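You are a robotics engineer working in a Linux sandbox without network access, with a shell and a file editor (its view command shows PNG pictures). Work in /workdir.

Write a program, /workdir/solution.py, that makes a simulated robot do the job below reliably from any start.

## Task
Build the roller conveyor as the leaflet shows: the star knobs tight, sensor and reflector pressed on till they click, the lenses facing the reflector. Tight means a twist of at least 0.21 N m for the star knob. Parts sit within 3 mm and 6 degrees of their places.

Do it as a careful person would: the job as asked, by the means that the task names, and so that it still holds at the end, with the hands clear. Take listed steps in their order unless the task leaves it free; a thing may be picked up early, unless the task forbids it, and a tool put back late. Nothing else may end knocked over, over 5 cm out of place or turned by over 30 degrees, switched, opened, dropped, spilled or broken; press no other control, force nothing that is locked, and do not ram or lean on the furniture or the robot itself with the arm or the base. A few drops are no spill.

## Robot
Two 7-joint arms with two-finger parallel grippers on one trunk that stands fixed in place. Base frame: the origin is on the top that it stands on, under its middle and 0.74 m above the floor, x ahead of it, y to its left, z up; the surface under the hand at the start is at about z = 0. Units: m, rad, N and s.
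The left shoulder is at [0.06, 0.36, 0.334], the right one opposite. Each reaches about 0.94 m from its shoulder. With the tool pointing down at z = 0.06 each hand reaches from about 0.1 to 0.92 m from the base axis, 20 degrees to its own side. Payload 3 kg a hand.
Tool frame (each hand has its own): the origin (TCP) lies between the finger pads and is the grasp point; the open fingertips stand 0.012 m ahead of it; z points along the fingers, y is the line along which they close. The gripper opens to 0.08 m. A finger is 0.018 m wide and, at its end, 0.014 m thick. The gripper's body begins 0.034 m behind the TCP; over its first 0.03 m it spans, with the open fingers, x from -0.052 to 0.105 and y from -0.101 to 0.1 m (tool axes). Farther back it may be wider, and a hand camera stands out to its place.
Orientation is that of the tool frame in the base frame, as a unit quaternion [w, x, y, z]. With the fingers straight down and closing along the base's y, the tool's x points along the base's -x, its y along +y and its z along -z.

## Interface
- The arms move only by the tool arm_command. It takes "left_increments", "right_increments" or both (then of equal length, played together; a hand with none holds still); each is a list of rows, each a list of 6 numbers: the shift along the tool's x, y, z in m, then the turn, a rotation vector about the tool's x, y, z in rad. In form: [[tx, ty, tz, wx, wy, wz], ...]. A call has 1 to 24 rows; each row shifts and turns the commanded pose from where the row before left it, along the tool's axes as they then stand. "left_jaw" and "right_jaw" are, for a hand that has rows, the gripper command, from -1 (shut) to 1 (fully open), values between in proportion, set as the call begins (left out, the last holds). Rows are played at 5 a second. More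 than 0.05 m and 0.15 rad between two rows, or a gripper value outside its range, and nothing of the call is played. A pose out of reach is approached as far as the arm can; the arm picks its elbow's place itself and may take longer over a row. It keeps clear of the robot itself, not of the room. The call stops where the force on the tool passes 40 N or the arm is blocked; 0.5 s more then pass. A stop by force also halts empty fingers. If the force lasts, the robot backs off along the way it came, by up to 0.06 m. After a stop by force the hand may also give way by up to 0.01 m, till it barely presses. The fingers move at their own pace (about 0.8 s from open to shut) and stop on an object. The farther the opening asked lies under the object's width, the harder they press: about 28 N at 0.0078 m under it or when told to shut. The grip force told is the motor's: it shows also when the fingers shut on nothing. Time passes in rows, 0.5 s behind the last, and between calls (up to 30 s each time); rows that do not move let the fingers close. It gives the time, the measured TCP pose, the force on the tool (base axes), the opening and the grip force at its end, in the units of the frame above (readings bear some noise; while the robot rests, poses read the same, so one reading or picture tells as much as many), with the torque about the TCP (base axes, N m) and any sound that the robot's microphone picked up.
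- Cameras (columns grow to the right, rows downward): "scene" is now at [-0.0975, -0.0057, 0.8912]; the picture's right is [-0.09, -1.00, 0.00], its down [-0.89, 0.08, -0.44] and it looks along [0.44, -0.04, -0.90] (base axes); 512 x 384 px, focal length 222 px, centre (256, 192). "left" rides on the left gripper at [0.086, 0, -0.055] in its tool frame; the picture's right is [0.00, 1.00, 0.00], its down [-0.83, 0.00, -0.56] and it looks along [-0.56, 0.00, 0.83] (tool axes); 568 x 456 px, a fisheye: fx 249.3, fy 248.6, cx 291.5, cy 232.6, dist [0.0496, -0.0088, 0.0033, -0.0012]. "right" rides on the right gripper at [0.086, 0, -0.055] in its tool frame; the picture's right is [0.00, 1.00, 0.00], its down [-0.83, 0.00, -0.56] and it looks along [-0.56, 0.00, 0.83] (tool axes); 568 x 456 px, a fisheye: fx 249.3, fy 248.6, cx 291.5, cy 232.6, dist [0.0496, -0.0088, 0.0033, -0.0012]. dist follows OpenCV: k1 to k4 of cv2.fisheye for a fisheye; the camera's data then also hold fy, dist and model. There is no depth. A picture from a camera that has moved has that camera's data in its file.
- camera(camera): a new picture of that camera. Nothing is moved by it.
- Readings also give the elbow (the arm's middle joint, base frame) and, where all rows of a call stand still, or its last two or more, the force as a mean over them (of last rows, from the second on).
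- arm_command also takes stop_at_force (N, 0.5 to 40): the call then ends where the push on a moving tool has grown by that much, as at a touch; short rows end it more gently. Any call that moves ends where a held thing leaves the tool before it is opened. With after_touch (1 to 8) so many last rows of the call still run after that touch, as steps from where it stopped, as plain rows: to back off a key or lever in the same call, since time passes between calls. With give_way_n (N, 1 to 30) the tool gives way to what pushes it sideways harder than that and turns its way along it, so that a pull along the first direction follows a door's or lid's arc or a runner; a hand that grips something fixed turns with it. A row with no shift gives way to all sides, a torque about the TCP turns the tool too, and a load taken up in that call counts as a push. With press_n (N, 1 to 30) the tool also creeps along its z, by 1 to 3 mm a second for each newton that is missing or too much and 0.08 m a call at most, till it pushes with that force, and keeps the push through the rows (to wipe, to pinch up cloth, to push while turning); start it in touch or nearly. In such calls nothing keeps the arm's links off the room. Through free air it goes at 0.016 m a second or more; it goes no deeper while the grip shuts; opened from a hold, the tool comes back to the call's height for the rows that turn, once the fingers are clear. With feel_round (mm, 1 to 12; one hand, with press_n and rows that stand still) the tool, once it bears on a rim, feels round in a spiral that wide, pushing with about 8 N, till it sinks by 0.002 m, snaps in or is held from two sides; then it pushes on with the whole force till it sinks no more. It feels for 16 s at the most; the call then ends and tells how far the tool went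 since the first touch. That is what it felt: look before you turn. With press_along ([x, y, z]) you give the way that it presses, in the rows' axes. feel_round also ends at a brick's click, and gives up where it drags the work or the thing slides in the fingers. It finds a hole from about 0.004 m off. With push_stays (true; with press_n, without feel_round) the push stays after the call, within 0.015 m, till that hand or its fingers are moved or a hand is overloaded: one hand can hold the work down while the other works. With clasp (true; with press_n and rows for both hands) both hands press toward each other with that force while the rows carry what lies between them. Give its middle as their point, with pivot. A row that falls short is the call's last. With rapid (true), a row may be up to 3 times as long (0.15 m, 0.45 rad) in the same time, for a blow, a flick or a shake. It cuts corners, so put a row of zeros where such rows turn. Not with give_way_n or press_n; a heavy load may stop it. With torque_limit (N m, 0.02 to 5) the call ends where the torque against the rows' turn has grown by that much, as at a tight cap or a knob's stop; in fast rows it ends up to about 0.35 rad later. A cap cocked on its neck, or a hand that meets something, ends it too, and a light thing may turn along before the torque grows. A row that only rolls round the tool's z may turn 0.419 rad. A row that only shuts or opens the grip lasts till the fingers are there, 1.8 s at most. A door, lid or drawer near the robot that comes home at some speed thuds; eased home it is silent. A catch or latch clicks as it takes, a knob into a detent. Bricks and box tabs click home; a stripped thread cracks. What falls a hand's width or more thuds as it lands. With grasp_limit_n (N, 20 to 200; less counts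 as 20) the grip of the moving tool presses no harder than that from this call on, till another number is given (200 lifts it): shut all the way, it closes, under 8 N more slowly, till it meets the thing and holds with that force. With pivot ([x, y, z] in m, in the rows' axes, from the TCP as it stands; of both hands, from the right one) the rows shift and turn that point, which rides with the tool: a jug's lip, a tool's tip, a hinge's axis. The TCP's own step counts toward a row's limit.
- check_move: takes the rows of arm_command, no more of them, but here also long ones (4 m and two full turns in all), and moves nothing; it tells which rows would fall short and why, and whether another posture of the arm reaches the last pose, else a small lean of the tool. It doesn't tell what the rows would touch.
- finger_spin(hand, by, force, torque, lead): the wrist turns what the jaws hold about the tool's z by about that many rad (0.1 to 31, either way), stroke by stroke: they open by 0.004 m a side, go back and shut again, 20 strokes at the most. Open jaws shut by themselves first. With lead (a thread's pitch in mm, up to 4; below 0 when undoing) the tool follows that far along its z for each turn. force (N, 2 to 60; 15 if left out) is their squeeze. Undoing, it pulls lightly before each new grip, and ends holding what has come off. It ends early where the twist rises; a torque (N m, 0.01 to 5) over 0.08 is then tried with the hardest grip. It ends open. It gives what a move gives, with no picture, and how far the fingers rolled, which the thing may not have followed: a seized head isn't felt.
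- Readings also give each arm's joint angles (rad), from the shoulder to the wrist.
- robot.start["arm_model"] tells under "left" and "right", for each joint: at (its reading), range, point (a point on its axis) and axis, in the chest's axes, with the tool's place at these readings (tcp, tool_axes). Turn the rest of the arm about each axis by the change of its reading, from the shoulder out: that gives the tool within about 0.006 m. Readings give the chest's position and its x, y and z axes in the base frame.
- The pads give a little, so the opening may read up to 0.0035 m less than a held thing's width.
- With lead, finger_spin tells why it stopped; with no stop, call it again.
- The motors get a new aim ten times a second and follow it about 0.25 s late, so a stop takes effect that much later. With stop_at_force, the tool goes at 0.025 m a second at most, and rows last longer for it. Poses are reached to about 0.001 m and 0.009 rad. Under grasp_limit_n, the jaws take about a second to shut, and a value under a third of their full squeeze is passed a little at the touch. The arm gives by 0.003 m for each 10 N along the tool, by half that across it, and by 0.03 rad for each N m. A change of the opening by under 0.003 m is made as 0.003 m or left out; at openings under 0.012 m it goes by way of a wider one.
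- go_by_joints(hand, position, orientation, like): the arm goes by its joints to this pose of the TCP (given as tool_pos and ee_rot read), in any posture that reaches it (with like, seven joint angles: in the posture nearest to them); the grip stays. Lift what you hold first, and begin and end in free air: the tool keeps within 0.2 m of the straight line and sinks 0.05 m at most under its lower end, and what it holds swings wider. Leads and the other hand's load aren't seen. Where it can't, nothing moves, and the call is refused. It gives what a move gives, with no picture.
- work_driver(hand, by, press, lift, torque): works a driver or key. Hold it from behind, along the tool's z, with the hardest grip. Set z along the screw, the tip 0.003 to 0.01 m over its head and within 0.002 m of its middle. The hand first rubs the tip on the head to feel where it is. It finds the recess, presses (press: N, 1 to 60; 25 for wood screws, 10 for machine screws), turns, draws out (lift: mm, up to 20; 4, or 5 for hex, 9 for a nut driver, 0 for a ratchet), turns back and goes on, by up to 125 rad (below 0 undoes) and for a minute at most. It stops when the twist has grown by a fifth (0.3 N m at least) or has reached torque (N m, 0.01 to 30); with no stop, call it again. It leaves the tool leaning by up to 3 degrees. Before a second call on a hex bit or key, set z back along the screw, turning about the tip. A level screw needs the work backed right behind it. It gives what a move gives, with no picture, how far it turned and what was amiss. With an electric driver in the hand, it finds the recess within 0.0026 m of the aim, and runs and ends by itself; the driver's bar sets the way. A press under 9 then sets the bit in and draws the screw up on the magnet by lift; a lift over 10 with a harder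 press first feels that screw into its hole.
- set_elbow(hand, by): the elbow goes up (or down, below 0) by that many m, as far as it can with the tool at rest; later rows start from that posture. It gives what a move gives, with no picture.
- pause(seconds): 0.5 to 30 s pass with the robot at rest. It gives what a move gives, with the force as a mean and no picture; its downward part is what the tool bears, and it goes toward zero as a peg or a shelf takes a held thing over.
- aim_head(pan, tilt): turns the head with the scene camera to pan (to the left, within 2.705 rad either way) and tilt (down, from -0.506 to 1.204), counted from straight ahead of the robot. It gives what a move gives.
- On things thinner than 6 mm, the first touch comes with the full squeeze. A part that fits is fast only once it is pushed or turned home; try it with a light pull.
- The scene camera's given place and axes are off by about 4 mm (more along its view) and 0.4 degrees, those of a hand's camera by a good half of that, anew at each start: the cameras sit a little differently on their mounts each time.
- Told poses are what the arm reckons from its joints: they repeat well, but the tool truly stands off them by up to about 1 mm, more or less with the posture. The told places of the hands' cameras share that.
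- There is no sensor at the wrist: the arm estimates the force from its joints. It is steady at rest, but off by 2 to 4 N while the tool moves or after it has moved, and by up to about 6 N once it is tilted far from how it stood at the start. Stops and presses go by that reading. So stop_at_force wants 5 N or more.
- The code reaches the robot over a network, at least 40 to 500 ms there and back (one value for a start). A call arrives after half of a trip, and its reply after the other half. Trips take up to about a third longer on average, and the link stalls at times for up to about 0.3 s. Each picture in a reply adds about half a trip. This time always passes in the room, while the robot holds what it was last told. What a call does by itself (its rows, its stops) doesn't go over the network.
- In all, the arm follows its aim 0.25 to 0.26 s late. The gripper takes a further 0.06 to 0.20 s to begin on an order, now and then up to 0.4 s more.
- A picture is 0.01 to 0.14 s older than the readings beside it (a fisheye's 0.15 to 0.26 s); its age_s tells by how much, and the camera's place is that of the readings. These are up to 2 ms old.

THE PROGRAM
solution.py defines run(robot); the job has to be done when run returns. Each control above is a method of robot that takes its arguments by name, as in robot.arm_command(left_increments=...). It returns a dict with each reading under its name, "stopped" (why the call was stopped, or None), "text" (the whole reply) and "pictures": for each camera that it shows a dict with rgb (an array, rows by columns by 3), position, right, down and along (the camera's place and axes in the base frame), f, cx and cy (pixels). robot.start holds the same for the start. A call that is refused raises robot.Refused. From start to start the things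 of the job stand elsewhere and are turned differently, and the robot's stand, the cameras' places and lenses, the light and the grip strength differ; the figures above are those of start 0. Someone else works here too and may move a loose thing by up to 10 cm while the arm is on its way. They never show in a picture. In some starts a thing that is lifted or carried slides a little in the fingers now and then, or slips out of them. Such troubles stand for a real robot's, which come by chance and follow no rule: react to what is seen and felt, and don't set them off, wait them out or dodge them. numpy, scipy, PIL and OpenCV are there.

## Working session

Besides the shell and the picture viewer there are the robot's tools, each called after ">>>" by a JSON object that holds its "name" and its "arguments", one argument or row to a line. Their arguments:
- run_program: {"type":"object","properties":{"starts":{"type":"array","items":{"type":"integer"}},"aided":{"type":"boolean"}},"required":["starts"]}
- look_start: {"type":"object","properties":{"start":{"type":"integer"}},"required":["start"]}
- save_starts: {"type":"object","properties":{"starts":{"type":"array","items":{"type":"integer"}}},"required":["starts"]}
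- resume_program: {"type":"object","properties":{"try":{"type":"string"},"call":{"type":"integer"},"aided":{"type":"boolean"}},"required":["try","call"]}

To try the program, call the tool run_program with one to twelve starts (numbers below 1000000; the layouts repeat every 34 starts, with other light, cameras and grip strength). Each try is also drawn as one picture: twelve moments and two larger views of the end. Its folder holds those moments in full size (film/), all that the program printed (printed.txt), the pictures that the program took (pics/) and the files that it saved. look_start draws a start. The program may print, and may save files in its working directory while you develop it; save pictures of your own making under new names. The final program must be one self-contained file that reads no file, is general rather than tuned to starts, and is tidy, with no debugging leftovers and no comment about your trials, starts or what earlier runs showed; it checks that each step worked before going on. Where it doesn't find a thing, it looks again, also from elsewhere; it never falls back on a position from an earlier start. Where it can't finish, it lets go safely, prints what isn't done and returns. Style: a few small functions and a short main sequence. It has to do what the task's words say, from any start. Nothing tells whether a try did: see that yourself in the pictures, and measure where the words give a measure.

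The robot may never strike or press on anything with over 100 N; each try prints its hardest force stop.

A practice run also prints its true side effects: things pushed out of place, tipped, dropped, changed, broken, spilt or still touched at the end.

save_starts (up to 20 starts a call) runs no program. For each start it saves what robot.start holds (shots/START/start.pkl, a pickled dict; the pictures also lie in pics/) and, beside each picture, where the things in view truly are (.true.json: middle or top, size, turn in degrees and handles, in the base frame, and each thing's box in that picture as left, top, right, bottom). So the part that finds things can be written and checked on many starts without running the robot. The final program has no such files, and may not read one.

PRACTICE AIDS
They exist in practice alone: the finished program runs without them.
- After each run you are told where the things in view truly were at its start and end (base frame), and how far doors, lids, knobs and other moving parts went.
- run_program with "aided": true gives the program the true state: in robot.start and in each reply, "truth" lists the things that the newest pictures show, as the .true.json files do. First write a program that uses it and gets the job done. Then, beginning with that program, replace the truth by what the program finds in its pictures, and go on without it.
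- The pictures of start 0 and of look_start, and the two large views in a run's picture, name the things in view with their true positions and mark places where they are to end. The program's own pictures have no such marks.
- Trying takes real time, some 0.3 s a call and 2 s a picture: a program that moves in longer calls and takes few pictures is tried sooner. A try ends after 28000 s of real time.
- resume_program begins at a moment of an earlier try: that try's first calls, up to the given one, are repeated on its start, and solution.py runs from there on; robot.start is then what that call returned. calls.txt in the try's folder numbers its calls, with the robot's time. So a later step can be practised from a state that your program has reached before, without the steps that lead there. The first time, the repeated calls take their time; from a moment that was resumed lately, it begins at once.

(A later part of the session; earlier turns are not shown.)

```bash
cd /workdir && ls && ls dev dev/src && wc -l dev/src/*.py dev/*.py
```

```text
__pycache__
dev
pics
runs
shots
solution.py
start0
v
dev:
ba.pkl
ba.py
build.sh
cal.pkl
chk.py
data.py
debug.py
dry.py
dry_extra.py
geo.py
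kin.py
leaf.pkl
lib0.py
m_survey.py
mont.py
src

dev/src:
1_geom.py
2_parts.py
3_vision.py
4_arm.py
5_cell.py
6_take.py
  126 dev/src/1_geom.py
  173 dev/src/2_parts.py
  167 dev/src/3_vision.py
  235 dev/src/4_arm.py
  132 dev/src/5_cell.py
  176 dev/src/6_take.py
   78 dev/ba.py
    9 dev/chk.py
   36 dev/data.py
   68 dev/debug.py
   89 dev/dry.py
   11 dev/dry_extra.py
   40 dev/geo.py
   15 dev/kin.py
   38 dev/lib0.py
   36 dev/m_survey.py
   11 dev/mont.py
 1440 total
```

```bash
cd /workdir && cat dev/src/1_geom.py dev/src/2_parts.py
```

```text
"""Builds the roller conveyor of the leaflet: rollers, guides, star knobs, sensor, reflector, end stop.

Parts are found by colour and measured by fitting their edge models to the pictures. Grasps and arm
postures are planned against a box model of the table top. Each part is checked in the hand before it
is put in, and in its place afterwards. Poses are 4 x 4 matrices; lengths are in m unless marked mm.
"""
from dataclasses import dataclass, field
from functools import cached_property
from heapq import heappop, heappush
from itertools import product

import cv2
import numpy as np
from numpy.linalg import inv, norm
from scipy.spatial.transform import Rotation

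MM = 0.001
DEG = np.pi / 180
NOTHING = np.zeros((0, 4, 4))


class Trouble(Exception):
    """A step that did not work as planned."""


# ---------------------------------------------------------------- poses and boxes

def pose(position=(0, 0, 0), turn=(0, 0, 0)):
    result = np.eye(4)
    result[:3, :3] = Rotation.from_rotvec(turn).as_matrix()
    result[:3, 3] = position
    return result


def shift(x=0.0, y=0.0, z=0.0):
    result = np.eye(4)
    result[:3, 3] = x, y, z
    return result


def turn(x=0.0, y=0.0, z=0.0):
    return pose(turn=(x, y, z))


def apply(transform, points):
    return np.asarray(points) @ transform[:3, :3].T + transform[:3, 3]


def difference(start, end):
    """The shift and the rotation vector that lead from one pose to another, in the first one's axes."""
    step = inv(start) @ end
    return np.r_[step[:3, 3], Rotation.from_matrix(step[:3, :3]).as_rotvec()]


def apart(first, second):
    return norm(first[:3, 3] - second[:3, 3])


def heading(of):
    return np.arctan2(of[1, 0], of[0, 0])


def at_height(of, z):
    return shift(z=z - of[2, 3]) @ of


def pointing_down(x, y, z, yaw=0.0):
    return shift(x, y, z) @ turn(z=yaw) @ turn(y=np.pi)


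def line(waypoints, step, angle):
    """Poses along straight legs through the waypoints, at most a step and an angle apart."""
    result = [waypoints[0]]
    for start, end in zip(waypoints, waypoints[1:]):
        way = difference(start, end)
        count = int(max(norm(way[:3]) / step, norm(way[3:]) / angle)) + 1
        result += [start @ pose(way[:3] * k / count, way[3:] * k / count) for k in range(1, count + 1)]
    return np.array(result)


def boxes(*spans):
    """Boxes given as (x0, x1, y0, y1, z0, z1) in mm, each as the matrix that maps the cube +-1 onto it."""
    limits = np.array(spans, float).reshape(-1, 3, 2) * MM
    return np.array([shift(*lim.mean(1)) @ np.diag([*abs(lim[:, 1] - lim[:, 0]) / 2, 1]) for lim in limits])


def unpack(solids):
    half = norm(solids[:, :3, :3], axis=1)
    return solids[:, :3, 3], solids[:, :3, :3] / half[:, None], half


def point_gaps(points, solids):
    """The distance of each point from the nearest box."""
    centre, axes, half = unpack(solids)
    local = points.reshape(-1, 3) @ axes - centre[:, None] @ axes
    outside = np.maximum(abs(local) - half[:, None], 0)
    return np.sqrt(np.einsum('mni,mni->mn', outside, outside).min(0)).reshape(points.shape[:-1])


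def gap(first, second, far=0.03):
    """The least gap between two sets of boxes by separating axes: below 0 where they overlap, `far` at most."""
    first = first.reshape(-1, 4, 4)
    (centre_a, axes_a, half_a), (centre_b, axes_b, half_b) = unpack(first), unpack(second)
    extent_a, extent_b = abs(first[:, :3, :3]).sum(2), abs(second[:, :3, :3]).sum(2)
    near = abs(centre_a[:, None] - centre_b) - extent_a[:, None] - extent_b < far
    i, j = np.nonzero(near.all(2))
    if not len(i):
        return far
    rows_a, rows_b = axes_a[i].transpose(0, 2, 1), axes_b[j].transpose(0, 2, 1)
    axes = np.concatenate([rows_a, rows_b, np.cross(rows_a[:, :, None], rows_b[:, None]).reshape(-1, 9, 3)], 1)
    axes /= np.maximum(norm(axes, axis=2, keepdims=True), 1e-9)
    spread = abs(axes @ first[i, :3, :3]).sum(2) + abs(axes @ second[j, :3, :3]).sum(2)
    gaps = abs(axes @ (centre_a[i] - centre_b[j])[..., None])[..., 0] - spread
    return min(far, np.where(spread > 1e-6, gaps, -np.inf).max(1).min())


def hidden(eye, points, solids):
    """Tells for each point whether a box lies between it and the eye."""
    inward = inv(solids)
    start = inward[:, :3, :3] @ eye + inward[:, :3, 3]
    way = (points - eye) @ inward[:, :3, :3].transpose(0, 2, 1) + 1e-12
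    low, high = (-1 - start[:, None]) / way, (1 - start[:, None]) / way
    enter, leave = np.minimum(low, high).max(2), np.maximum(low, high).min(2)
    return ((enter < leave) & (enter < 1) & (leave > 0)).any(0)


# ---------------------------------------------------------------- shapes of the parts (mm)

def prism(outline, low, high, step=3.0, smooth=False, rims=(True, True)):
    """Points on the edges of an upright prism, as rows: point, direction, both face normals, smoothness."""
    corners = np.c_[outline, np.zeros(len(outline))]
    sides = np.roll(corners, -1, 0) - corners
    up = np.array([0.0, 0.0, 1.0])
    normals = np.cross(sides, up) / norm(sides, axis=1)[:, None]
    rows = []

    def edge(start, way, first, second, soft):
        count = max(1, round(norm(way) / step))
        rows.extend([(start + way * (k + 0.5) / count) * MM, way / norm(way), first, second, [soft] * 3]
                    for k in range(count))

    for k, corner in enumerate(corners):
        if high > low:
            edge(corner + low * up, (high - low) * up, normals[k - 1], normals[k], smooth)
        for z, face, wanted in ((low, -up, rims[0]), (high, up, rims[1])):
            if wanted:
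                edge(corner + z * up, sides[k], normals[k] if high > low else up, face, False)
    return np.array(rows)


def rectangle(x0, x1, y0, y1):
    return [(x0, y0), (x1, y0), (x1, y1), (x0, y1)]


def circle(radius, x=0.0, y=0.0, count=32):
    angles = np.arange(count) * 2 * np.pi / count
    return np.c_[x + radius * np.cos(angles), y + radius * np.sin(angles)]


def star(grown=0.0):
    angles = np.arange(48) * np.pi / 24
    radius = grown + np.tile([15.6, 14.9, 13.0, 11.1, 10.3, 11.1, 13.0, 14.9], 6)
    return np.c_[radius * np.cos(angles), radius * np.sin(angles)]


def mark(outline, z, step=3.0):
    """The edges of a flat figure that faces up."""
    return prism(outline, z, z, step, rims=(False, True))


def moved(transform, edges):
    result = edges.copy()
    result[:, :4] = edges[:, :4] @ transform[:3, :3].T
    result[:, 0] += transform[:3, 3]
    return result


def patch(colour, z, *outlines, weight=1.0, step=2.0):
    """A level area that shows a colour, or with a weight below 0 does not; an outline within another is a hole."""
    corners = np.concatenate(outlines, dtype=float)
    grid = np.mgrid[corners[:, 0].min() + 1:corners[:, 0].max():step,
                    corners[:, 1].min() + 1:corners[:, 1].max():step].reshape(2, -1).T
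    within = [sum(cv2.pointPolygonTest(np.float32(outline), tuple(point), False) > 0 for outline in outlines) % 2 == 1
              for point in grid]
    return colour, weight, np.c_[grid[within], np.full(sum(within), z)] * MM


def oblong(colour, z, x, y, ground='table'):
    """The looks of a rectangle of one colour with the half sides x and y."""
    rim = rectangle(-x - 9, x + 9, -y - 9, y + 9), rectangle(-x - 3, x + 3, -y - 3, y + 3)
    return [patch(colour, z, rectangle(1 - x, x - 1, 1 - y, y - 1)), patch(colour, z, *rim, weight=-0.5),
            patch(ground, z, *rim, weight=0.2)]


@dataclass(eq=False)
class Kind:
    """What is known about a sort of thing. Its origin is its middle; fingers close on it along its y."""
    name: str
    edges: np.ndarray
    solids: np.ndarray
    looks: list
    height: float  # of its origin over the table, where it is first looked for
    symmetry: int = 2  # how many times its outline repeats in a turn round z
    guesses: tuple = (0,)  # turns in degrees by which a first look may be mistaken
    fill: float = 1.0  # how much of its boxes' cross-section is solid
    width: float = 0.0  # between the fingers
    play: float = 0.006  # between it and each open finger
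    offsets: tuple = (0,)  # where the fingers may take it, in mm from its middle toward the camera, best first
    heights: tuple = (0,)  # and in mm above its middle

    @property
    def half(self):
        return (abs(self.solids[:, :3, 3]) + abs(self.solids[:, :3, :3]).sum(2)).max(0)


RAIL_TOP = 0.06
RAIL_MIDDLE = 76
NOTCHES = [170 - 48 * k for k in range(7)]
STUDS = (146, -94)
PEG, SLOT = -146, -178
ALONG_X = turn(y=np.pi / 2)


def frame_kind():
    """The frame, with its origin at the height of the rails' tops; y runs along them toward the drive."""
    cuts = [(y, 4.15) for y in NOTCHES] + [(SLOT, 7.35)]
    outline = [(64.8, -196.3), (86.3, -196.3), (86.3, 196.3), (64.8, 196.3)]
    outline += [p for y, w in cuts for p in ((64.8, y + w), (74.8, y + w), (74.8, y - w), (64.8, y - w))]
    rail = np.concatenate([
        mark(outline, 0, 5), prism(rectangle(64.8, 86.3, -196.3, 196.3), -38, 0, 12, rims=(True, False)),
        prism(rectangle(72, 80, PEG - 4, PEG + 4), 0, 11.2, 3, rims=(False, True)),
        *[prism(circle(3, RAIL_MIDDLE, y, 16), 16, 28, 3, True, (False, True)) for y in STUDS]])
    solids = np.concatenate([
        boxes((-102, -87, 146, 196, -34, -4), (-87, 87, 131, 161, -60, -38), (-87, 87, -161, -131, -60, -38)),
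        *[boxes((s * 65, s * 87, -196.5, 196.5, -38, 0), (s * 72, s * 80, PEG - 4, PEG + 4, 0, 11),
                *[(s * 73, s * 79, y - 3, y + 3, 0, 28) for y in STUDS],
                *[(s * 87, s * 112, y - 15, y + 15, -60, -56) for y in (-146, 146)],
                *[(s * 95, s * 105, y - 5, y + 5, -56, -51) for y in (-146, 146)]) for s in (-1, 1)]])
    looks = [patch('metal', 0, *[rectangle(s * 67, s * 85, -195, 195) for s in (-1, 1)], step=4),
             patch('metal', -38, *[rectangle(-60, 60, y - 13, y + 13) for y in (-146, 146)], weight=0.5, step=4),
             patch('metal', 0, rectangle(-100, 100, -210, 210), rectangle(-90, 90, -200, 200), weight=-0.5, step=4),
             patch('metal', -38, rectangle(-40, 40, -125, 125), weight=-0.3, step=6)]
    return Kind('frame', np.concatenate([rail, moved(np.diag([-1.0, 1, 1, 1]), rail)]), solids, looks, RAIL_TOP)


def leaflet_kind():
    """The leaning board of the leaflet, with its origin in the middle of its lower front edge."""
    lean, slope = turn(y=-60 * DEG), np.tan(30 * DEG)
    looks = [patch('table', -6, rectangle(-12, -3, -210, 210), weight=0.3, step=6)]
    for z in (5, 60, 120, 180):
        x = z * slope
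        looks += [patch('paper', z, rectangle(x, x + 6, -208, 208), weight=0.15, step=6),
                  patch('paper', z, *[rectangle(x, x + 6, s * 192, s * 208) for s in (-1, 1)], weight=0.15, step=4),
                  patch('paper', z, *[rectangle(x, x + 6, s * 214, s * 230) for s in (-1, 1)], weight=-0.2, step=4)]
    solids = np.concatenate([lean @ boxes((0, 302, -211, 211, -10, 0)), boxes((70, 195, -211, 211, 0, 100))])
    return Kind('leaflet', moved(lean, mark(rectangle(0, 300, -210, 210), 0, 8)), solids, looks, 0.006, 1)


def rack_kind(slots):
    y = 23 * slots - 5
    walls = [rectangle(66, 81, -y, y), rectangle(-81, -66, -y, y)]
    edges = np.concatenate([prism(wall, -5, 11, 5) for wall in walls] + [prism(rectangle(-81, 81, -y, y), -11, -5, 5)])
    looks = [patch('wood', 11, *walls, step=3), *oblong('wood', 11, 81, y)[1:],
             patch('table', 0, rectangle(-81, 81, -y, y), weight=-0.5, step=6)]
    solids = boxes((66, 81, -y, y, -11, 11), (-81, -66, -y, y, -11, 11), (-81, 81, -y, y, -11, -5))
    return Kind('rack', edges, solids, looks, 0.011)


def roller_kind(name, colour):
    edges = np.concatenate([prism(circle(12.4), -62, 62, 4, True),
                            *[prism(circle(3.5, count=16), *span, 2, True) for span in ((-74, -62), (62, 74))]])
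    solids = boxes(*[(-x, x, -y, y, -z, z) for x, y, z in ((62, 12.5, 7), (62, 7, 12.5), (62, 10.3, 10.3), (74, 3.5, 3.5))])
    return Kind(name, moved(ALONG_X, edges), solids,
                oblong(colour, 6, 62, 10, 'ground'), 0.02, fill=0.85, width=0.025, play=0.003,
                offsets=(0, 15, -15, 30, -30), heights=(4, 7))


def block_kind(name, colour, x, y, z, *marks, **details):
    edges = np.concatenate([prism(rectangle(-x, x, -y, y), -z, z, max(x / 30, 2)), *marks])
    return Kind(name, edges, boxes((-x, x, -y, y, -z, z)), oblong(colour, z, x, y), z * MM, width=2 * y * MM, **details)


FRAME, LEAFLET, RACKS = frame_kind(), leaflet_kind(), [rack_kind(4), rack_kind(3)]
DRIVE_ROLLER, STEEL_ROLLER = roller_kind('drive roller', 'black'), roller_kind('steel roller', 'steel')
GUIDE = block_kind('side guide', 'yellow', 152, 10, 8, *[mark(circle(3.4, x, 0, 16), 8) for x in (-120, 120)],
                   offsets=(15, 0, 30, -20, 50, -45), heights=(10.5, 12.5, 14.5))
END_STOP = block_kind('end stop', 'red', 74, 7, 23, offsets=(0, 15, -15, 35, -35), heights=(14, 21))
SENSOR, REFLECTOR = (block_kind(name, colour, 9, 10, 18, guesses=range(0, 180, 30), heights=(13, 18))
                     for name, colour in (('light sensor', 'blue'), ('reflector', 'white')))
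KNOB = Kind('star knob',
            np.concatenate([prism(star(), 0, 11.5, 3, True), mark(circle(4.2, count=16), 11.5),
                            prism(circle(7.5, count=20), -11.5, 0, 3, True, (True, False))]),
            boxes((-15.6, 15.6, -4, 4, 0, 11.5), (-11, 11, -14, 14, 0, 11.5), (-7.5, 7.5, -7.5, 7.5, -11.5, 0)),
            [patch('black', 11.5, star(-1), circle(5), weight=0.6), patch('metal', 11.5, star(-1), weight=0.4),
             patch('black', 11.5, circle(3.5), weight=-0.2), patch('black', 11.5, circle(24), star(3), weight=-0.5),
             patch('wood', 11.5, circle(24), star(3), weight=-0.5), patch('table', 11.5, circle(24), star(3), weight=0.3)],
            0.0115, 6, (0, 20, 40), 0.8, 0.028, heights=(10, 14, 17.5))
```

```bash
cd /workdir && cat dev/src/3_vision.py dev/src/4_arm.py
```

```text
# ---------------------------------------------------------------- pictures

# Shades as (log red/green, log blue/green, log green) less those of the table top, and the colours they count for.
SHADES = {'table': (0, 0, 0), 'grey': (0.22, -0.05, -0.05), 'black': (0.22, -0.05, -0.9), 'white': (0.25, -0.06, 0.55),
          'wood': (0.42, -0.31, -0.3), 'yellow': (0.36, -1.0, 0.4), 'red': (0.95, -0.15, -0.3),
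          'blue': (-0.05, 0.42, -0.2)}
BLENDS = {'metal': ('grey', 'white', 'black'), 'steel': ('grey', 'white'), 'paper': ('grey', 'white'),
          'ground': ('table', 'wood'), 'lens': ('red', 'wood')}


class View:
    """A picture, the pose of its camera, and boxes round the hand that carried the camera."""

    def __init__(self, picture, camera, hand=NOTHING):
        self.lens, self.camera, self.hand = picture, camera, hand
        self.image = cv2.GaussianBlur(picture['rgb'].astype(np.float32), (0, 0), 0.6)

    @cached_property
    def shares(self):
        """For each shade, how likely each pixel is to be of it."""
        logs = np.log(cv2.GaussianBlur(self.image, (0, 0), 0.7) + 8)
        shades = np.dstack([logs[..., 0] - logs[..., 1], logs[..., 2] - logs[..., 1], logs[..., 1]])
        plain = shades[(abs(shades[..., 1]) < 0.15) & (shades[..., 2] > 3.6)]
        shades -= np.median(plain[plain[:, 0] < np.percentile(plain[:, 0], 8) + 0.09], axis=0)
        odds = np.array([np.exp(-norm((shades - np.float32(shade)) * np.float32([1, 1, 0.22]), axis=2) / 0.03)
                         for shade in SHADES.values()]) + 1e-30
        return dict(zip(SHADES, odds / odds.sum(0)))

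    def colour(self, name, points):
        """How far rows of points in the room show a colour."""
        image = sum(self.shares[shade] for shade in BLENDS.get(name, [name]))
        return self.sample(self.pixels(apply(inv(self.camera), points)), image)

    def sharpness(self, points, blockers):
        """How well the camera sees each point: 0 where it is hidden or out of the picture."""
        eye = self.camera[:3, 3]
        seen = self.inside(self.pixels(apply(inv(self.camera), points)))
        seen[seen] = ~hidden(eye, points[seen], np.concatenate([blockers, self.hand]))
        return seen * abs(eye[2] - points[:, 2]) / norm(eye - points, axis=1) ** 3

    def pixels(self, points):
        """Where points given in the camera's axes appear."""
        lens, radius = self.lens, np.hypot(points[..., 0], points[..., 1]) + 1e-12
        angle = np.arctan2(radius, points[..., 2])
        if 'dist' in lens:
            angle = np.minimum(angle, 1.5)
            bent = angle * np.polyval([*lens['dist'][::-1], 1], angle ** 2)
        else:
            bent = np.tan(np.minimum(angle, 1.5))
        scale = np.array([lens['f'], lens.get('fy', lens['f'])])
        return points[..., :2] * (bent / radius)[..., None] * scale + (lens['cx'], lens['cy'])

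    def inside(self, pixels):
        height, width = self.image.shape[:2]
        within = (pixels > 4).all(-1) & (pixels < (width - 5, height - 5)).all(-1)
        return within & (norm(pixels - (self.lens['cx'], self.lens['cy']), axis=-1) < 280)

    def sample(self, pixels, image=None):
        pixels = pixels.astype(np.float32)
        return cv2.remap(self.image if image is None else image, pixels[..., 0], pixels[..., 1], cv2.INTER_LINEAR)

    def visible(self, edges, place, blockers):
        """The edge points that the camera can see, for a model at a place in the camera's axes."""
        eye = inv(place)[:3, 3]
        sight = eye - edges[:, 0]
        facing = np.einsum('nkj,nj->nk', edges[:, 2:4], sight) > 0
        keep = np.where(edges[:, 4, 0] > 0, facing[:, 0] != facing[:, 1], facing.any(1))
        edges = edges[keep & self.inside(self.pixels(apply(place, edges[:, 0])))]
        points = apply(self.camera @ place, edges[:, 0])
        sight = self.camera[:3, 3] - points
        points += 3 * MM * sight / norm(sight, axis=1)[:, None]
        return edges[~hidden(self.camera[:3, 3], points, np.concatenate([blockers, self.hand]))]

    def nearest_edges(self, edges, place, reach):
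        """For each model point the picture's edge beside it: its pixel, its normal and how clear it is."""
        pixels = self.pixels(apply(place, edges[:, 0]))
        along = self.pixels(apply(place, edges[:, 0] + 1e-4 * edges[:, 1])) - pixels
        along /= norm(along, axis=1)[:, None] + 1e-12
        across = along[:, ::-1] * (1, -1)
        offsets = np.arange(-reach - 1, reach + 1.1, 0.5)
        profile = sum(self.sample((pixels + k * along)[:, None] + offsets[:, None] * across[:, None])
                      for k in (-1, 0, 1)) / 3
        slope = norm(profile[:, 2:] - profile[:, :-2], axis=2)
        before, middle, after = slope[:, :-2], slope[:, 1:-1], slope[:, 2:]
        peaks = np.where((middle >= before) & (middle >= after), middle, 0)
        best = np.arange(len(pixels)), np.argmax(np.sqrt(peaks) * np.exp(-(offsets[2:-2] / reach) ** 2), 1)
        bend = np.minimum(before[best] - 2 * middle[best] + after[best], -1e-6)
        found = offsets[2:-2][best[1]] + np.clip(0.25 * (before[best] - after[best]) / bend, -0.3, 0.3)
        return pixels + found[:, None] * across, across, np.clip((peaks[best] - 2) / 7, 0, 1)


def told_camera(picture):
    axes = np.array([picture['right'], picture['down'], picture['along']]).T
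    return pose(picture['position'], Rotation.from_matrix(axes).as_rotvec())


def match(views, kind, places, spread, blockers, reaches):
    """Finds the parameters for which the model's edges fall on those of the pictures.

    places(parameters) gives the model's pose in each camera's axes, spread how far each parameter may be
    from 0. Returns the parameters and the share of visible edge points that lie on a clear edge.
    """
    spread, values, share = np.array(spread, float), np.zeros(len(spread)), 0.0
    core = kind.solids @ np.diag([1, kind.fill, kind.fill, 1])

    def misses(scaled):
        return np.concatenate([((view.pixels(apply(place, points)) - targets) * normals).sum(1) for view, place,
                               (points, targets, normals, _) in zip(views, places(scaled * spread), found) if len(points)])

    for reach in reaches:
        found = []
        for view, place in zip(views, places(values * spread)):
            seen = view.visible(kind.edges, place, np.concatenate([blockers, view.camera @ place @ core]))
            found.append((seen[:, 0], *(view.nearest_edges(seen, place, reach) if len(seen) else ([], [], []))))
        clear = np.concatenate([entry[3] for entry in found])
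        if len(clear) < 12:
            return values * spread, 0.0
        miss = misses(values)
        rates = np.array([(misses(values + 1e-3 * unit) - miss) / 1e-3 for unit in np.eye(len(values))]).T
        for scale in np.geomspace(reach / 2, max(reach / 6, 0.35), 4):
            weights = 2 * clear / (1 + (miss / scale) ** 2)
            step = -np.linalg.solve(rates.T @ (rates * weights[:, None]) + np.eye(len(values)),
                                    rates.T @ (weights * miss) + values)
            values, miss = values + step, miss + rates @ step
        share = np.mean(clear * np.exp(-(miss / 0.9) ** 2))
    return values * spread, share


def fit(views, kind, start, spread, blockers, reaches=(5, 4, 3, 2, 1.5)):
    """Refines a thing's pose; spread is its doubt along and round its own axes, in mm and degrees."""
    cameras = [inv(view.camera) for view in views]
    values, share = match(views, kind, lambda v: [camera @ start @ pose(v[:3], v[3:]) for camera in cameras],
                          np.array(spread) * ([MM] * 3 + [DEG] * 3), blockers, reaches)
    return start @ pose(values[:3], values[3:]), share


def sweep(views, kind, area, blockers, count, yaws=None):
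    """The poses in an area (x0, x1, y0, y1) at which the pictures, laid onto the table, best match a kind's looks."""
    margin = max(norm(points[:, :2], axis=1).max() for *_, points in kind.looks)
    cell = max(2 * MM, margin / 45)
    rim = int(margin / cell) + 2
    grid = np.mgrid[area[0] - rim * cell:area[1] + rim * cell:cell, area[2] - rim * cell:area[3] + rim * cell:cell]
    layers = {}
    for colour, z in {(colour, points[0, 2]) for colour, _, points in kind.looks}:
        plane = np.dstack([*grid, np.full(grid.shape[1:], kind.height + z)])
        rough = plane[::5, ::5]
        weights = [cv2.resize(view.sharpness(rough.reshape(-1, 3), blockers).reshape(rough.shape[:2]), None, fx=5, fy=5)
                   [:grid.shape[1], :grid.shape[2]] for view in views]
        shown = sum(weight * view.colour(colour, plane) for view, weight in zip(views, weights))
        layers[colour, z] = np.float32((shown + 0.003) / (sum(weights) + 0.01))
    if yaws is None:
        yaws = np.arange(0, 2 * np.pi / kind.symmetry, min(0.26, 7 * MM / margin))
    best, best_yaw = np.full(grid.shape[1:], -np.inf), np.zeros(grid.shape[1:])
    for yaw in yaws:
        score = 0
        for colour, weight, points in kind.looks:
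            kernel = np.zeros((2 * rim + 1,) * 2, np.float32)
            np.add.at(kernel, tuple(np.round(apply(turn(z=yaw), points)[:, :2].T / cell).astype(int) + rim), 1)
            score = score + cv2.filter2D(layers[colour, points[0, 2]], -1, kernel * weight / len(points))
        best_yaw[score > best] = yaw
        best = np.maximum(best, score)
    best[:rim] = best[-rim:] = best[:, :rim] = best[:, -rim:] = -1
    peaks = (best == cv2.dilate(best, np.ones((13, 13)))) & (best > 0)
    found = sorted(zip(*np.nonzero(peaks)), key=lambda at: -best[at])[:count]
    return [(shift(*grid[:, i, j], kind.height) @ turn(z=best_yaw[i, j]), best[i, j]) for i, j in found]


# ---------------------------------------------------------------- arms

OPEN = 0.08
SWING_HEIGHT = 0.2
HAND = boxes((-18, 18, -103, 103, -55, -34), (-27, 27, -104, 104, -115, -55), (-54, -26, -19, 19, -86, -40),
             (20, 90, -6, 6, -98, -64), (-45, 45, -45, 45, -200, -100))
CAMERA = pose((0.094, 0, -0.066), (0, -34 * DEG, 0)) @ boxes((-13, 13, -18, 18, -15, 15))
ROBOT_BODY = boxes((-250, 95, -35, 35, 0, 125), (-75, 75, -65, 65, 0, 80), (-250, 25, -35, 35, 0, 1000),
                   (-100, 135, 265, 455, 0, 25), (-100, 135, -455, -265, 0, 25),
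                   (-20, 125, 290, 430, 0, 400), (-20, 125, -430, -290, 0, 400))
TABLE = boxes((-500, 1500, -1500, 1500, -100, 0))


def finger_boxes(opening):
    y = opening / 2 / MM
    return boxes(*[(-x, x, side * (y + inner), side * (y + outer), low, high) for side in (1, -1)
                   for x, inner, outer, low, high in ((9, 0, 15, -7, 12), (10, 4, 17.5, -12, -7), (10, 7, 21, -19, -12),
                                                      (11, 7, 27, -34, -19))])


def hand_boxes(opening):
    return np.concatenate([finger_boxes(opening), HAND, CAMERA])


class Arm:
    """One arm: its kinematics, its commanded pose and its camera's mount."""

    def __init__(self, cell, name):
        self.cell, self.name, self.side = cell, name, 1 if name == 'left' else -1
        model = cell.robot.start['arm_model'][name]
        chest = np.array(cell.robot.start['chest position'])
        self.zero, (self.low, self.high) = np.array(model['at']), np.array(model['range']).T
        self.points = np.array(model['point']) + chest
        self.axes = np.array(model['axis']) / norm(model['axis'], axis=1)[:, None]
        self.twists = np.zeros((7, 4, 4))
        self.twists[:, :3, :3] = np.cross(np.eye(3), self.axes[:, None])
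        self.twists[:, :3, 3] = np.cross(self.points, self.axes)
        self.tool = shift(*(model['tcp'] + chest))
        self.tool[:3, :3] = Rotation.from_matrix(np.array(model['tool_axes']).T).as_matrix()
        self.aim, self.agreed = self.pose, 1
        self.opening, self.held, self.grip = OPEN, None, None
        self.mount = np.eye(4)
        self.parked, self.resting = False, self.solids()

    def reading(self, key):
        return np.array(self.cell.state[f'{self.name}_{key}'])

    @property
    def pose(self):
        return pose(self.reading('tool_pos'), Rotation.from_quat(np.roll(self.reading('ee_rot'), -1)).as_rotvec())

    @property
    def joints(self):
        return self.reading('joint angles')

    def look(self):
        picture = self.cell.robot.camera(camera=self.name)['pictures'][self.name]
        hand = np.concatenate([finger_boxes(self.reading('width')), HAND])
        return View(picture, told_camera(picture) @ self.mount, self.pose @ hand)

    def chain(self, joints):
        """For rows of joint angles: the tool poses, and a point on and the direction of each joint's axis."""
        moved, points, axes = np.tile(np.eye(4), (len(joints), 1, 1)), [], []
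        for twist, point, axis, angle in zip(self.twists, self.points, self.axes, (joints - self.zero).T):
            points.append(moved[:, :3, :3] @ point + moved[:, :3, 3])
            axes.append(moved[:, :3, :3] @ axis)
            angle = angle[:, None, None]
            moved = moved @ (np.eye(4) + np.sin(angle) * twist + (1 - np.cos(angle)) * (twist @ twist))
        return moved @ self.tool, np.stack(points, 1), np.stack(axes, 1)

    def step_toward(self, joints, goal, damping):
        """One least-squares step of the joints toward a tool pose, and how far off they were."""
        tools, points, axes = self.chain(joints)
        spin = Rotation.from_matrix(goal[:3, :3] @ tools[:, :3, :3].transpose(0, 2, 1)).as_rotvec()
        error = np.c_[goal[:3, 3] - tools[:, :3, 3], spin]
        rates = np.concatenate([np.cross(axes, tools[:, None, :3, 3] - points), axes], 2)
        step = rates @ np.linalg.solve(rates.transpose(0, 2, 1) @ rates + damping * np.eye(6), error[..., None])
        return step[..., 0], norm(error, axis=1)

    def postures(self, goal):
        """Joint angles that reach a tool pose, spread over all ways of holding the elbow and the wrist."""
        low, high = np.array([[-2, -1.2, -1.8, 1.2, -2.8, -0.5, -3.5], [2, 1.2, 1.8, 3, 2.8, 1.6, 2]])
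        joints = np.vstack([self.joints, np.random.default_rng(0).uniform(low, high, (80, 7))])
        for _ in range(28):
            step, error = self.step_toward(joints, goal, 2e-4)
            step /= np.maximum(1, abs(step).max(1, keepdims=True) / 0.6)
            joints = np.clip(joints + step, self.low + 0.06, self.high - 0.06)
        return joints[error < 1e-3]

    def track(self, joints, poses):
        """The joint angles that each given posture passes through when the tool follows the poses."""
        tracks = []
        for goal in poses:
            for _ in range(2):
                joints = joints + self.step_toward(joints, goal, 1e-5)[0]
            tracks.append(joints)
        return np.stack(tracks, 1)

    def balls(self, joints):
        """The centres of balls that cover the links from the upper arm to the wrist."""
        points = self.chain(joints.reshape(-1, 7))[1]
        shoulder, upper, elbow, wrist, flange = (points[:, k] for k in (0, 2, 3, 4, 6))
        centres = [(shoulder + 2 * upper) / 3, upper, elbow, (2 * elbow + wrist) / 3, (elbow + 2 * wrist) / 3,
                   wrist, (wrist + flange) / 2]
        return np.stack(centres, 1).reshape(*joints.shape[:-1], -1, 3)

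    def solids(self):
        """Boxes round the arm and its hand as they stand."""
        cube = boxes((-65, 65) * 3)[0]
        links = [shift(*centre) @ cube for centre in self.balls(self.joints)]
        return np.concatenate([links, self.pose @ hand_boxes(self.opening)])

    def strain(self, tracks):
        """How awkward each joint track is: infinite where it passes a limit or a link comes too near something."""
        spare, balls = np.minimum(tracks - self.low, self.high - tracks).min(1), self.balls(tracks)
        room = point_gaps(balls, self.cell.large_obstacles(self)).min((1, 2)) - 0.075
        jumps = abs(np.diff(tracks, axis=1)).max((1, 2), initial=0)
        elbow = balls[:, :, 2, 2].min(1)
        cost = ((np.maximum(0.35 - spare, 0) ** 2).sum(1) * 10 + np.maximum(0.06 - room, 0) * 20
                + np.maximum(0.6 - elbow, 0) * 6 + np.maximum(jumps - 0.2, 0) * 5)
        return np.where((spare.min(1) > 0.02) & (room > 0) & (jumps < 0.6), cost, np.inf)

    def entries(self, waypoints):
        """Postures at the first waypoint from which the tool can follow the rest, with their strain, best first."""
        joints = self.postures(waypoints[0])
        if not len(joints):
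            return []
        strain = self.strain(self.track(joints, line(waypoints, 0.025, 0.15)))
        order = np.argsort(strain + 0.08 * norm(joints - self.joints, axis=1))
        return [(joints[k], strain[k]) for k in order if np.isfinite(strain[k])]

    def load(self):
        """Boxes round the hand and what it holds, in the tool's axes."""
        held = [self.grip @ self.held.kind.solids] if self.held else []
        return np.concatenate([hand_boxes(self.opening), *held])

    def clearance(self, poses):
        return gap(poses[:, None] @ self.load(), self.cell.obstacles(self, self.held))

    def command(self, goals, step=0.04, rest=0, opening=None, **options):
        """Moves the tool on straight lines through the goals and returns the reply."""
        poses = line([self.aim, *goals], step, 0.13)
        rows = [difference(a, b).round(6).tolist() for a, b in zip(poses, poses[1:])] + [[0.0] * 6] * rest
        if opening is not None:
            self.opening = min(opening, OPEN)
            options[f'{self.name}_jaw'] = 2 * self.opening / OPEN - 1
        for first in range(0, len(rows), 24):
            reply = self.cell.do('arm_command', **{f'{self.name}_increments': rows[first:first + 24]}, **options)
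            if reply['stopped']:
                break
        self.aim = poses[-1]
        self.reckon(reply['stopped'] or 'press_n' in options)
        return reply

    def reckon(self, lost):
        """Keeps the commanded pose in step with the readings, which scatter a little round it."""
        error = difference(self.aim, self.pose)
        self.agreed = 1 if lost or norm(error[:3]) > 2 * MM or norm(error[3:]) > 0.015 else min(self.agreed + 1, 6)
        self.aim = self.aim @ pose(error[:3] / self.agreed, error[3:] / self.agreed)

    def move(self, *goals, **options):
        """A move through free air that has to arrive."""
        reply = self.command(goals, **options)
        if reply['stopped'] or (goals and apart(self.pose, goals[-1]) > 5 * MM):
            raise Trouble(f'the {self.name} hand was held up: {reply["stopped"]}')

    def in_reach(self, waypoints):
        poses = line([self.aim, *waypoints], 1, 1)
        rows = [difference(a, b).round(6).tolist() for a, b in zip(poses, poses[1:])]
        return 'every row is in reach' in self.cell.robot.check_move(**{f'{self.name}_increments': rows})['text']

    def glide(self, path, limit):
        """Goes to the start of a path on straight lines, as low as is clear, if the whole stays under a strain."""
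        start, end = self.aim, path[0]
        least = min(8 * MM, self.clearance(np.array([start, end])) - MM)
        for height in (0.0, 0.14, 0.18, 0.24, 0.32):
            height = max(height, start[2, 3], end[2, 3])
            way = [at_height(start, height), at_height(end, height), end]
            if self.clearance(line([start, *way], 0.012, 0.1)) < least:
                continue
            strain = self.strain(self.track(self.joints[None], line([start, *way, *path[1:]], 0.025, 0.15)))[0]
            if strain < limit and self.in_reach([*way, *path[1:]]):
                self.move(*way, rest=1)
                return True
        return False

    def swing(self, joints, goal):
        """Changes to a posture by the joints, if that way is clear."""
        way = np.linspace(self.joints, joints, 40)
        tools = self.chain(way)[0]
        if (self.clearance(tools) < 0.015 or point_gaps(self.balls(way), self.cell.large_obstacles(self)).min() < 0.075
                or (self.held and tools[:, 2, 2].max() > -0.5)):
            return False
        try:
            reply = self.cell.do('go_by_joints', hand=self.name, position=goal[:3, 3].tolist(), like=joints.tolist(),
                                 orientation=np.roll(Rotation.from_matrix(goal[:3, :3]).as_quat(), 1).tolist())
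        except self.cell.robot.Refused:
            return False
        self.aim, self.agreed = goal, 5
        self.reckon(reply['stopped'])
        return not reply['stopped']

    def gates(self, goal):
        """Poses in free air, over a goal or nearer the table's middle, from which the hand can come down to it."""
        for pull, height in product((0, 0.3, 0.6), (SWING_HEIGHT, 0.28, 0.36)):
            gate = at_height(shift(*pull * ((0.38, 0.0) - goal[:2, 3])) @ goal, max(height, goal[2, 3]))
            if self.clearance(gate[None]) > 0.02:
                yield gate

    def travel(self, path):
        """Brings the tool to the first pose of a path, in a posture from which it can follow the rest."""
        if self.glide(path, 0.6):
            return
        for gate in self.gates(path[0]):
            entries = self.entries([gate, at_height(path[0], gate[2, 3]), *path])
            if not entries:
                continue
            if self.glide(path, entries[0][1] + 0.5):
                return
            if self.aim[2, 3] < gate[2, 3] - 0.01 or self.clearance(self.aim[None]) < 0.02:
                any(self.glide([out], np.inf) for out in self.gates(at_height(self.aim, gate[2, 3])))
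            if any(self.swing(joints, gate) for joints, _ in entries[:12]) and self.glide(path, np.inf):
                return
        if not self.glide(path, np.inf):
            raise Trouble(f'the {self.name} arm finds no way to {path[0][:3, 3].round(3)}')

    def park(self):
        self.travel([pointing_down(0.25, self.side * 0.66, 0.36, self.side * 0.6)])
        self.parked, self.resting = True, self.solids()

    def set_fingers(self, opening):
        self.command([], rest=1, opening=opening)
        self.opening = float(self.reading('width'))
```

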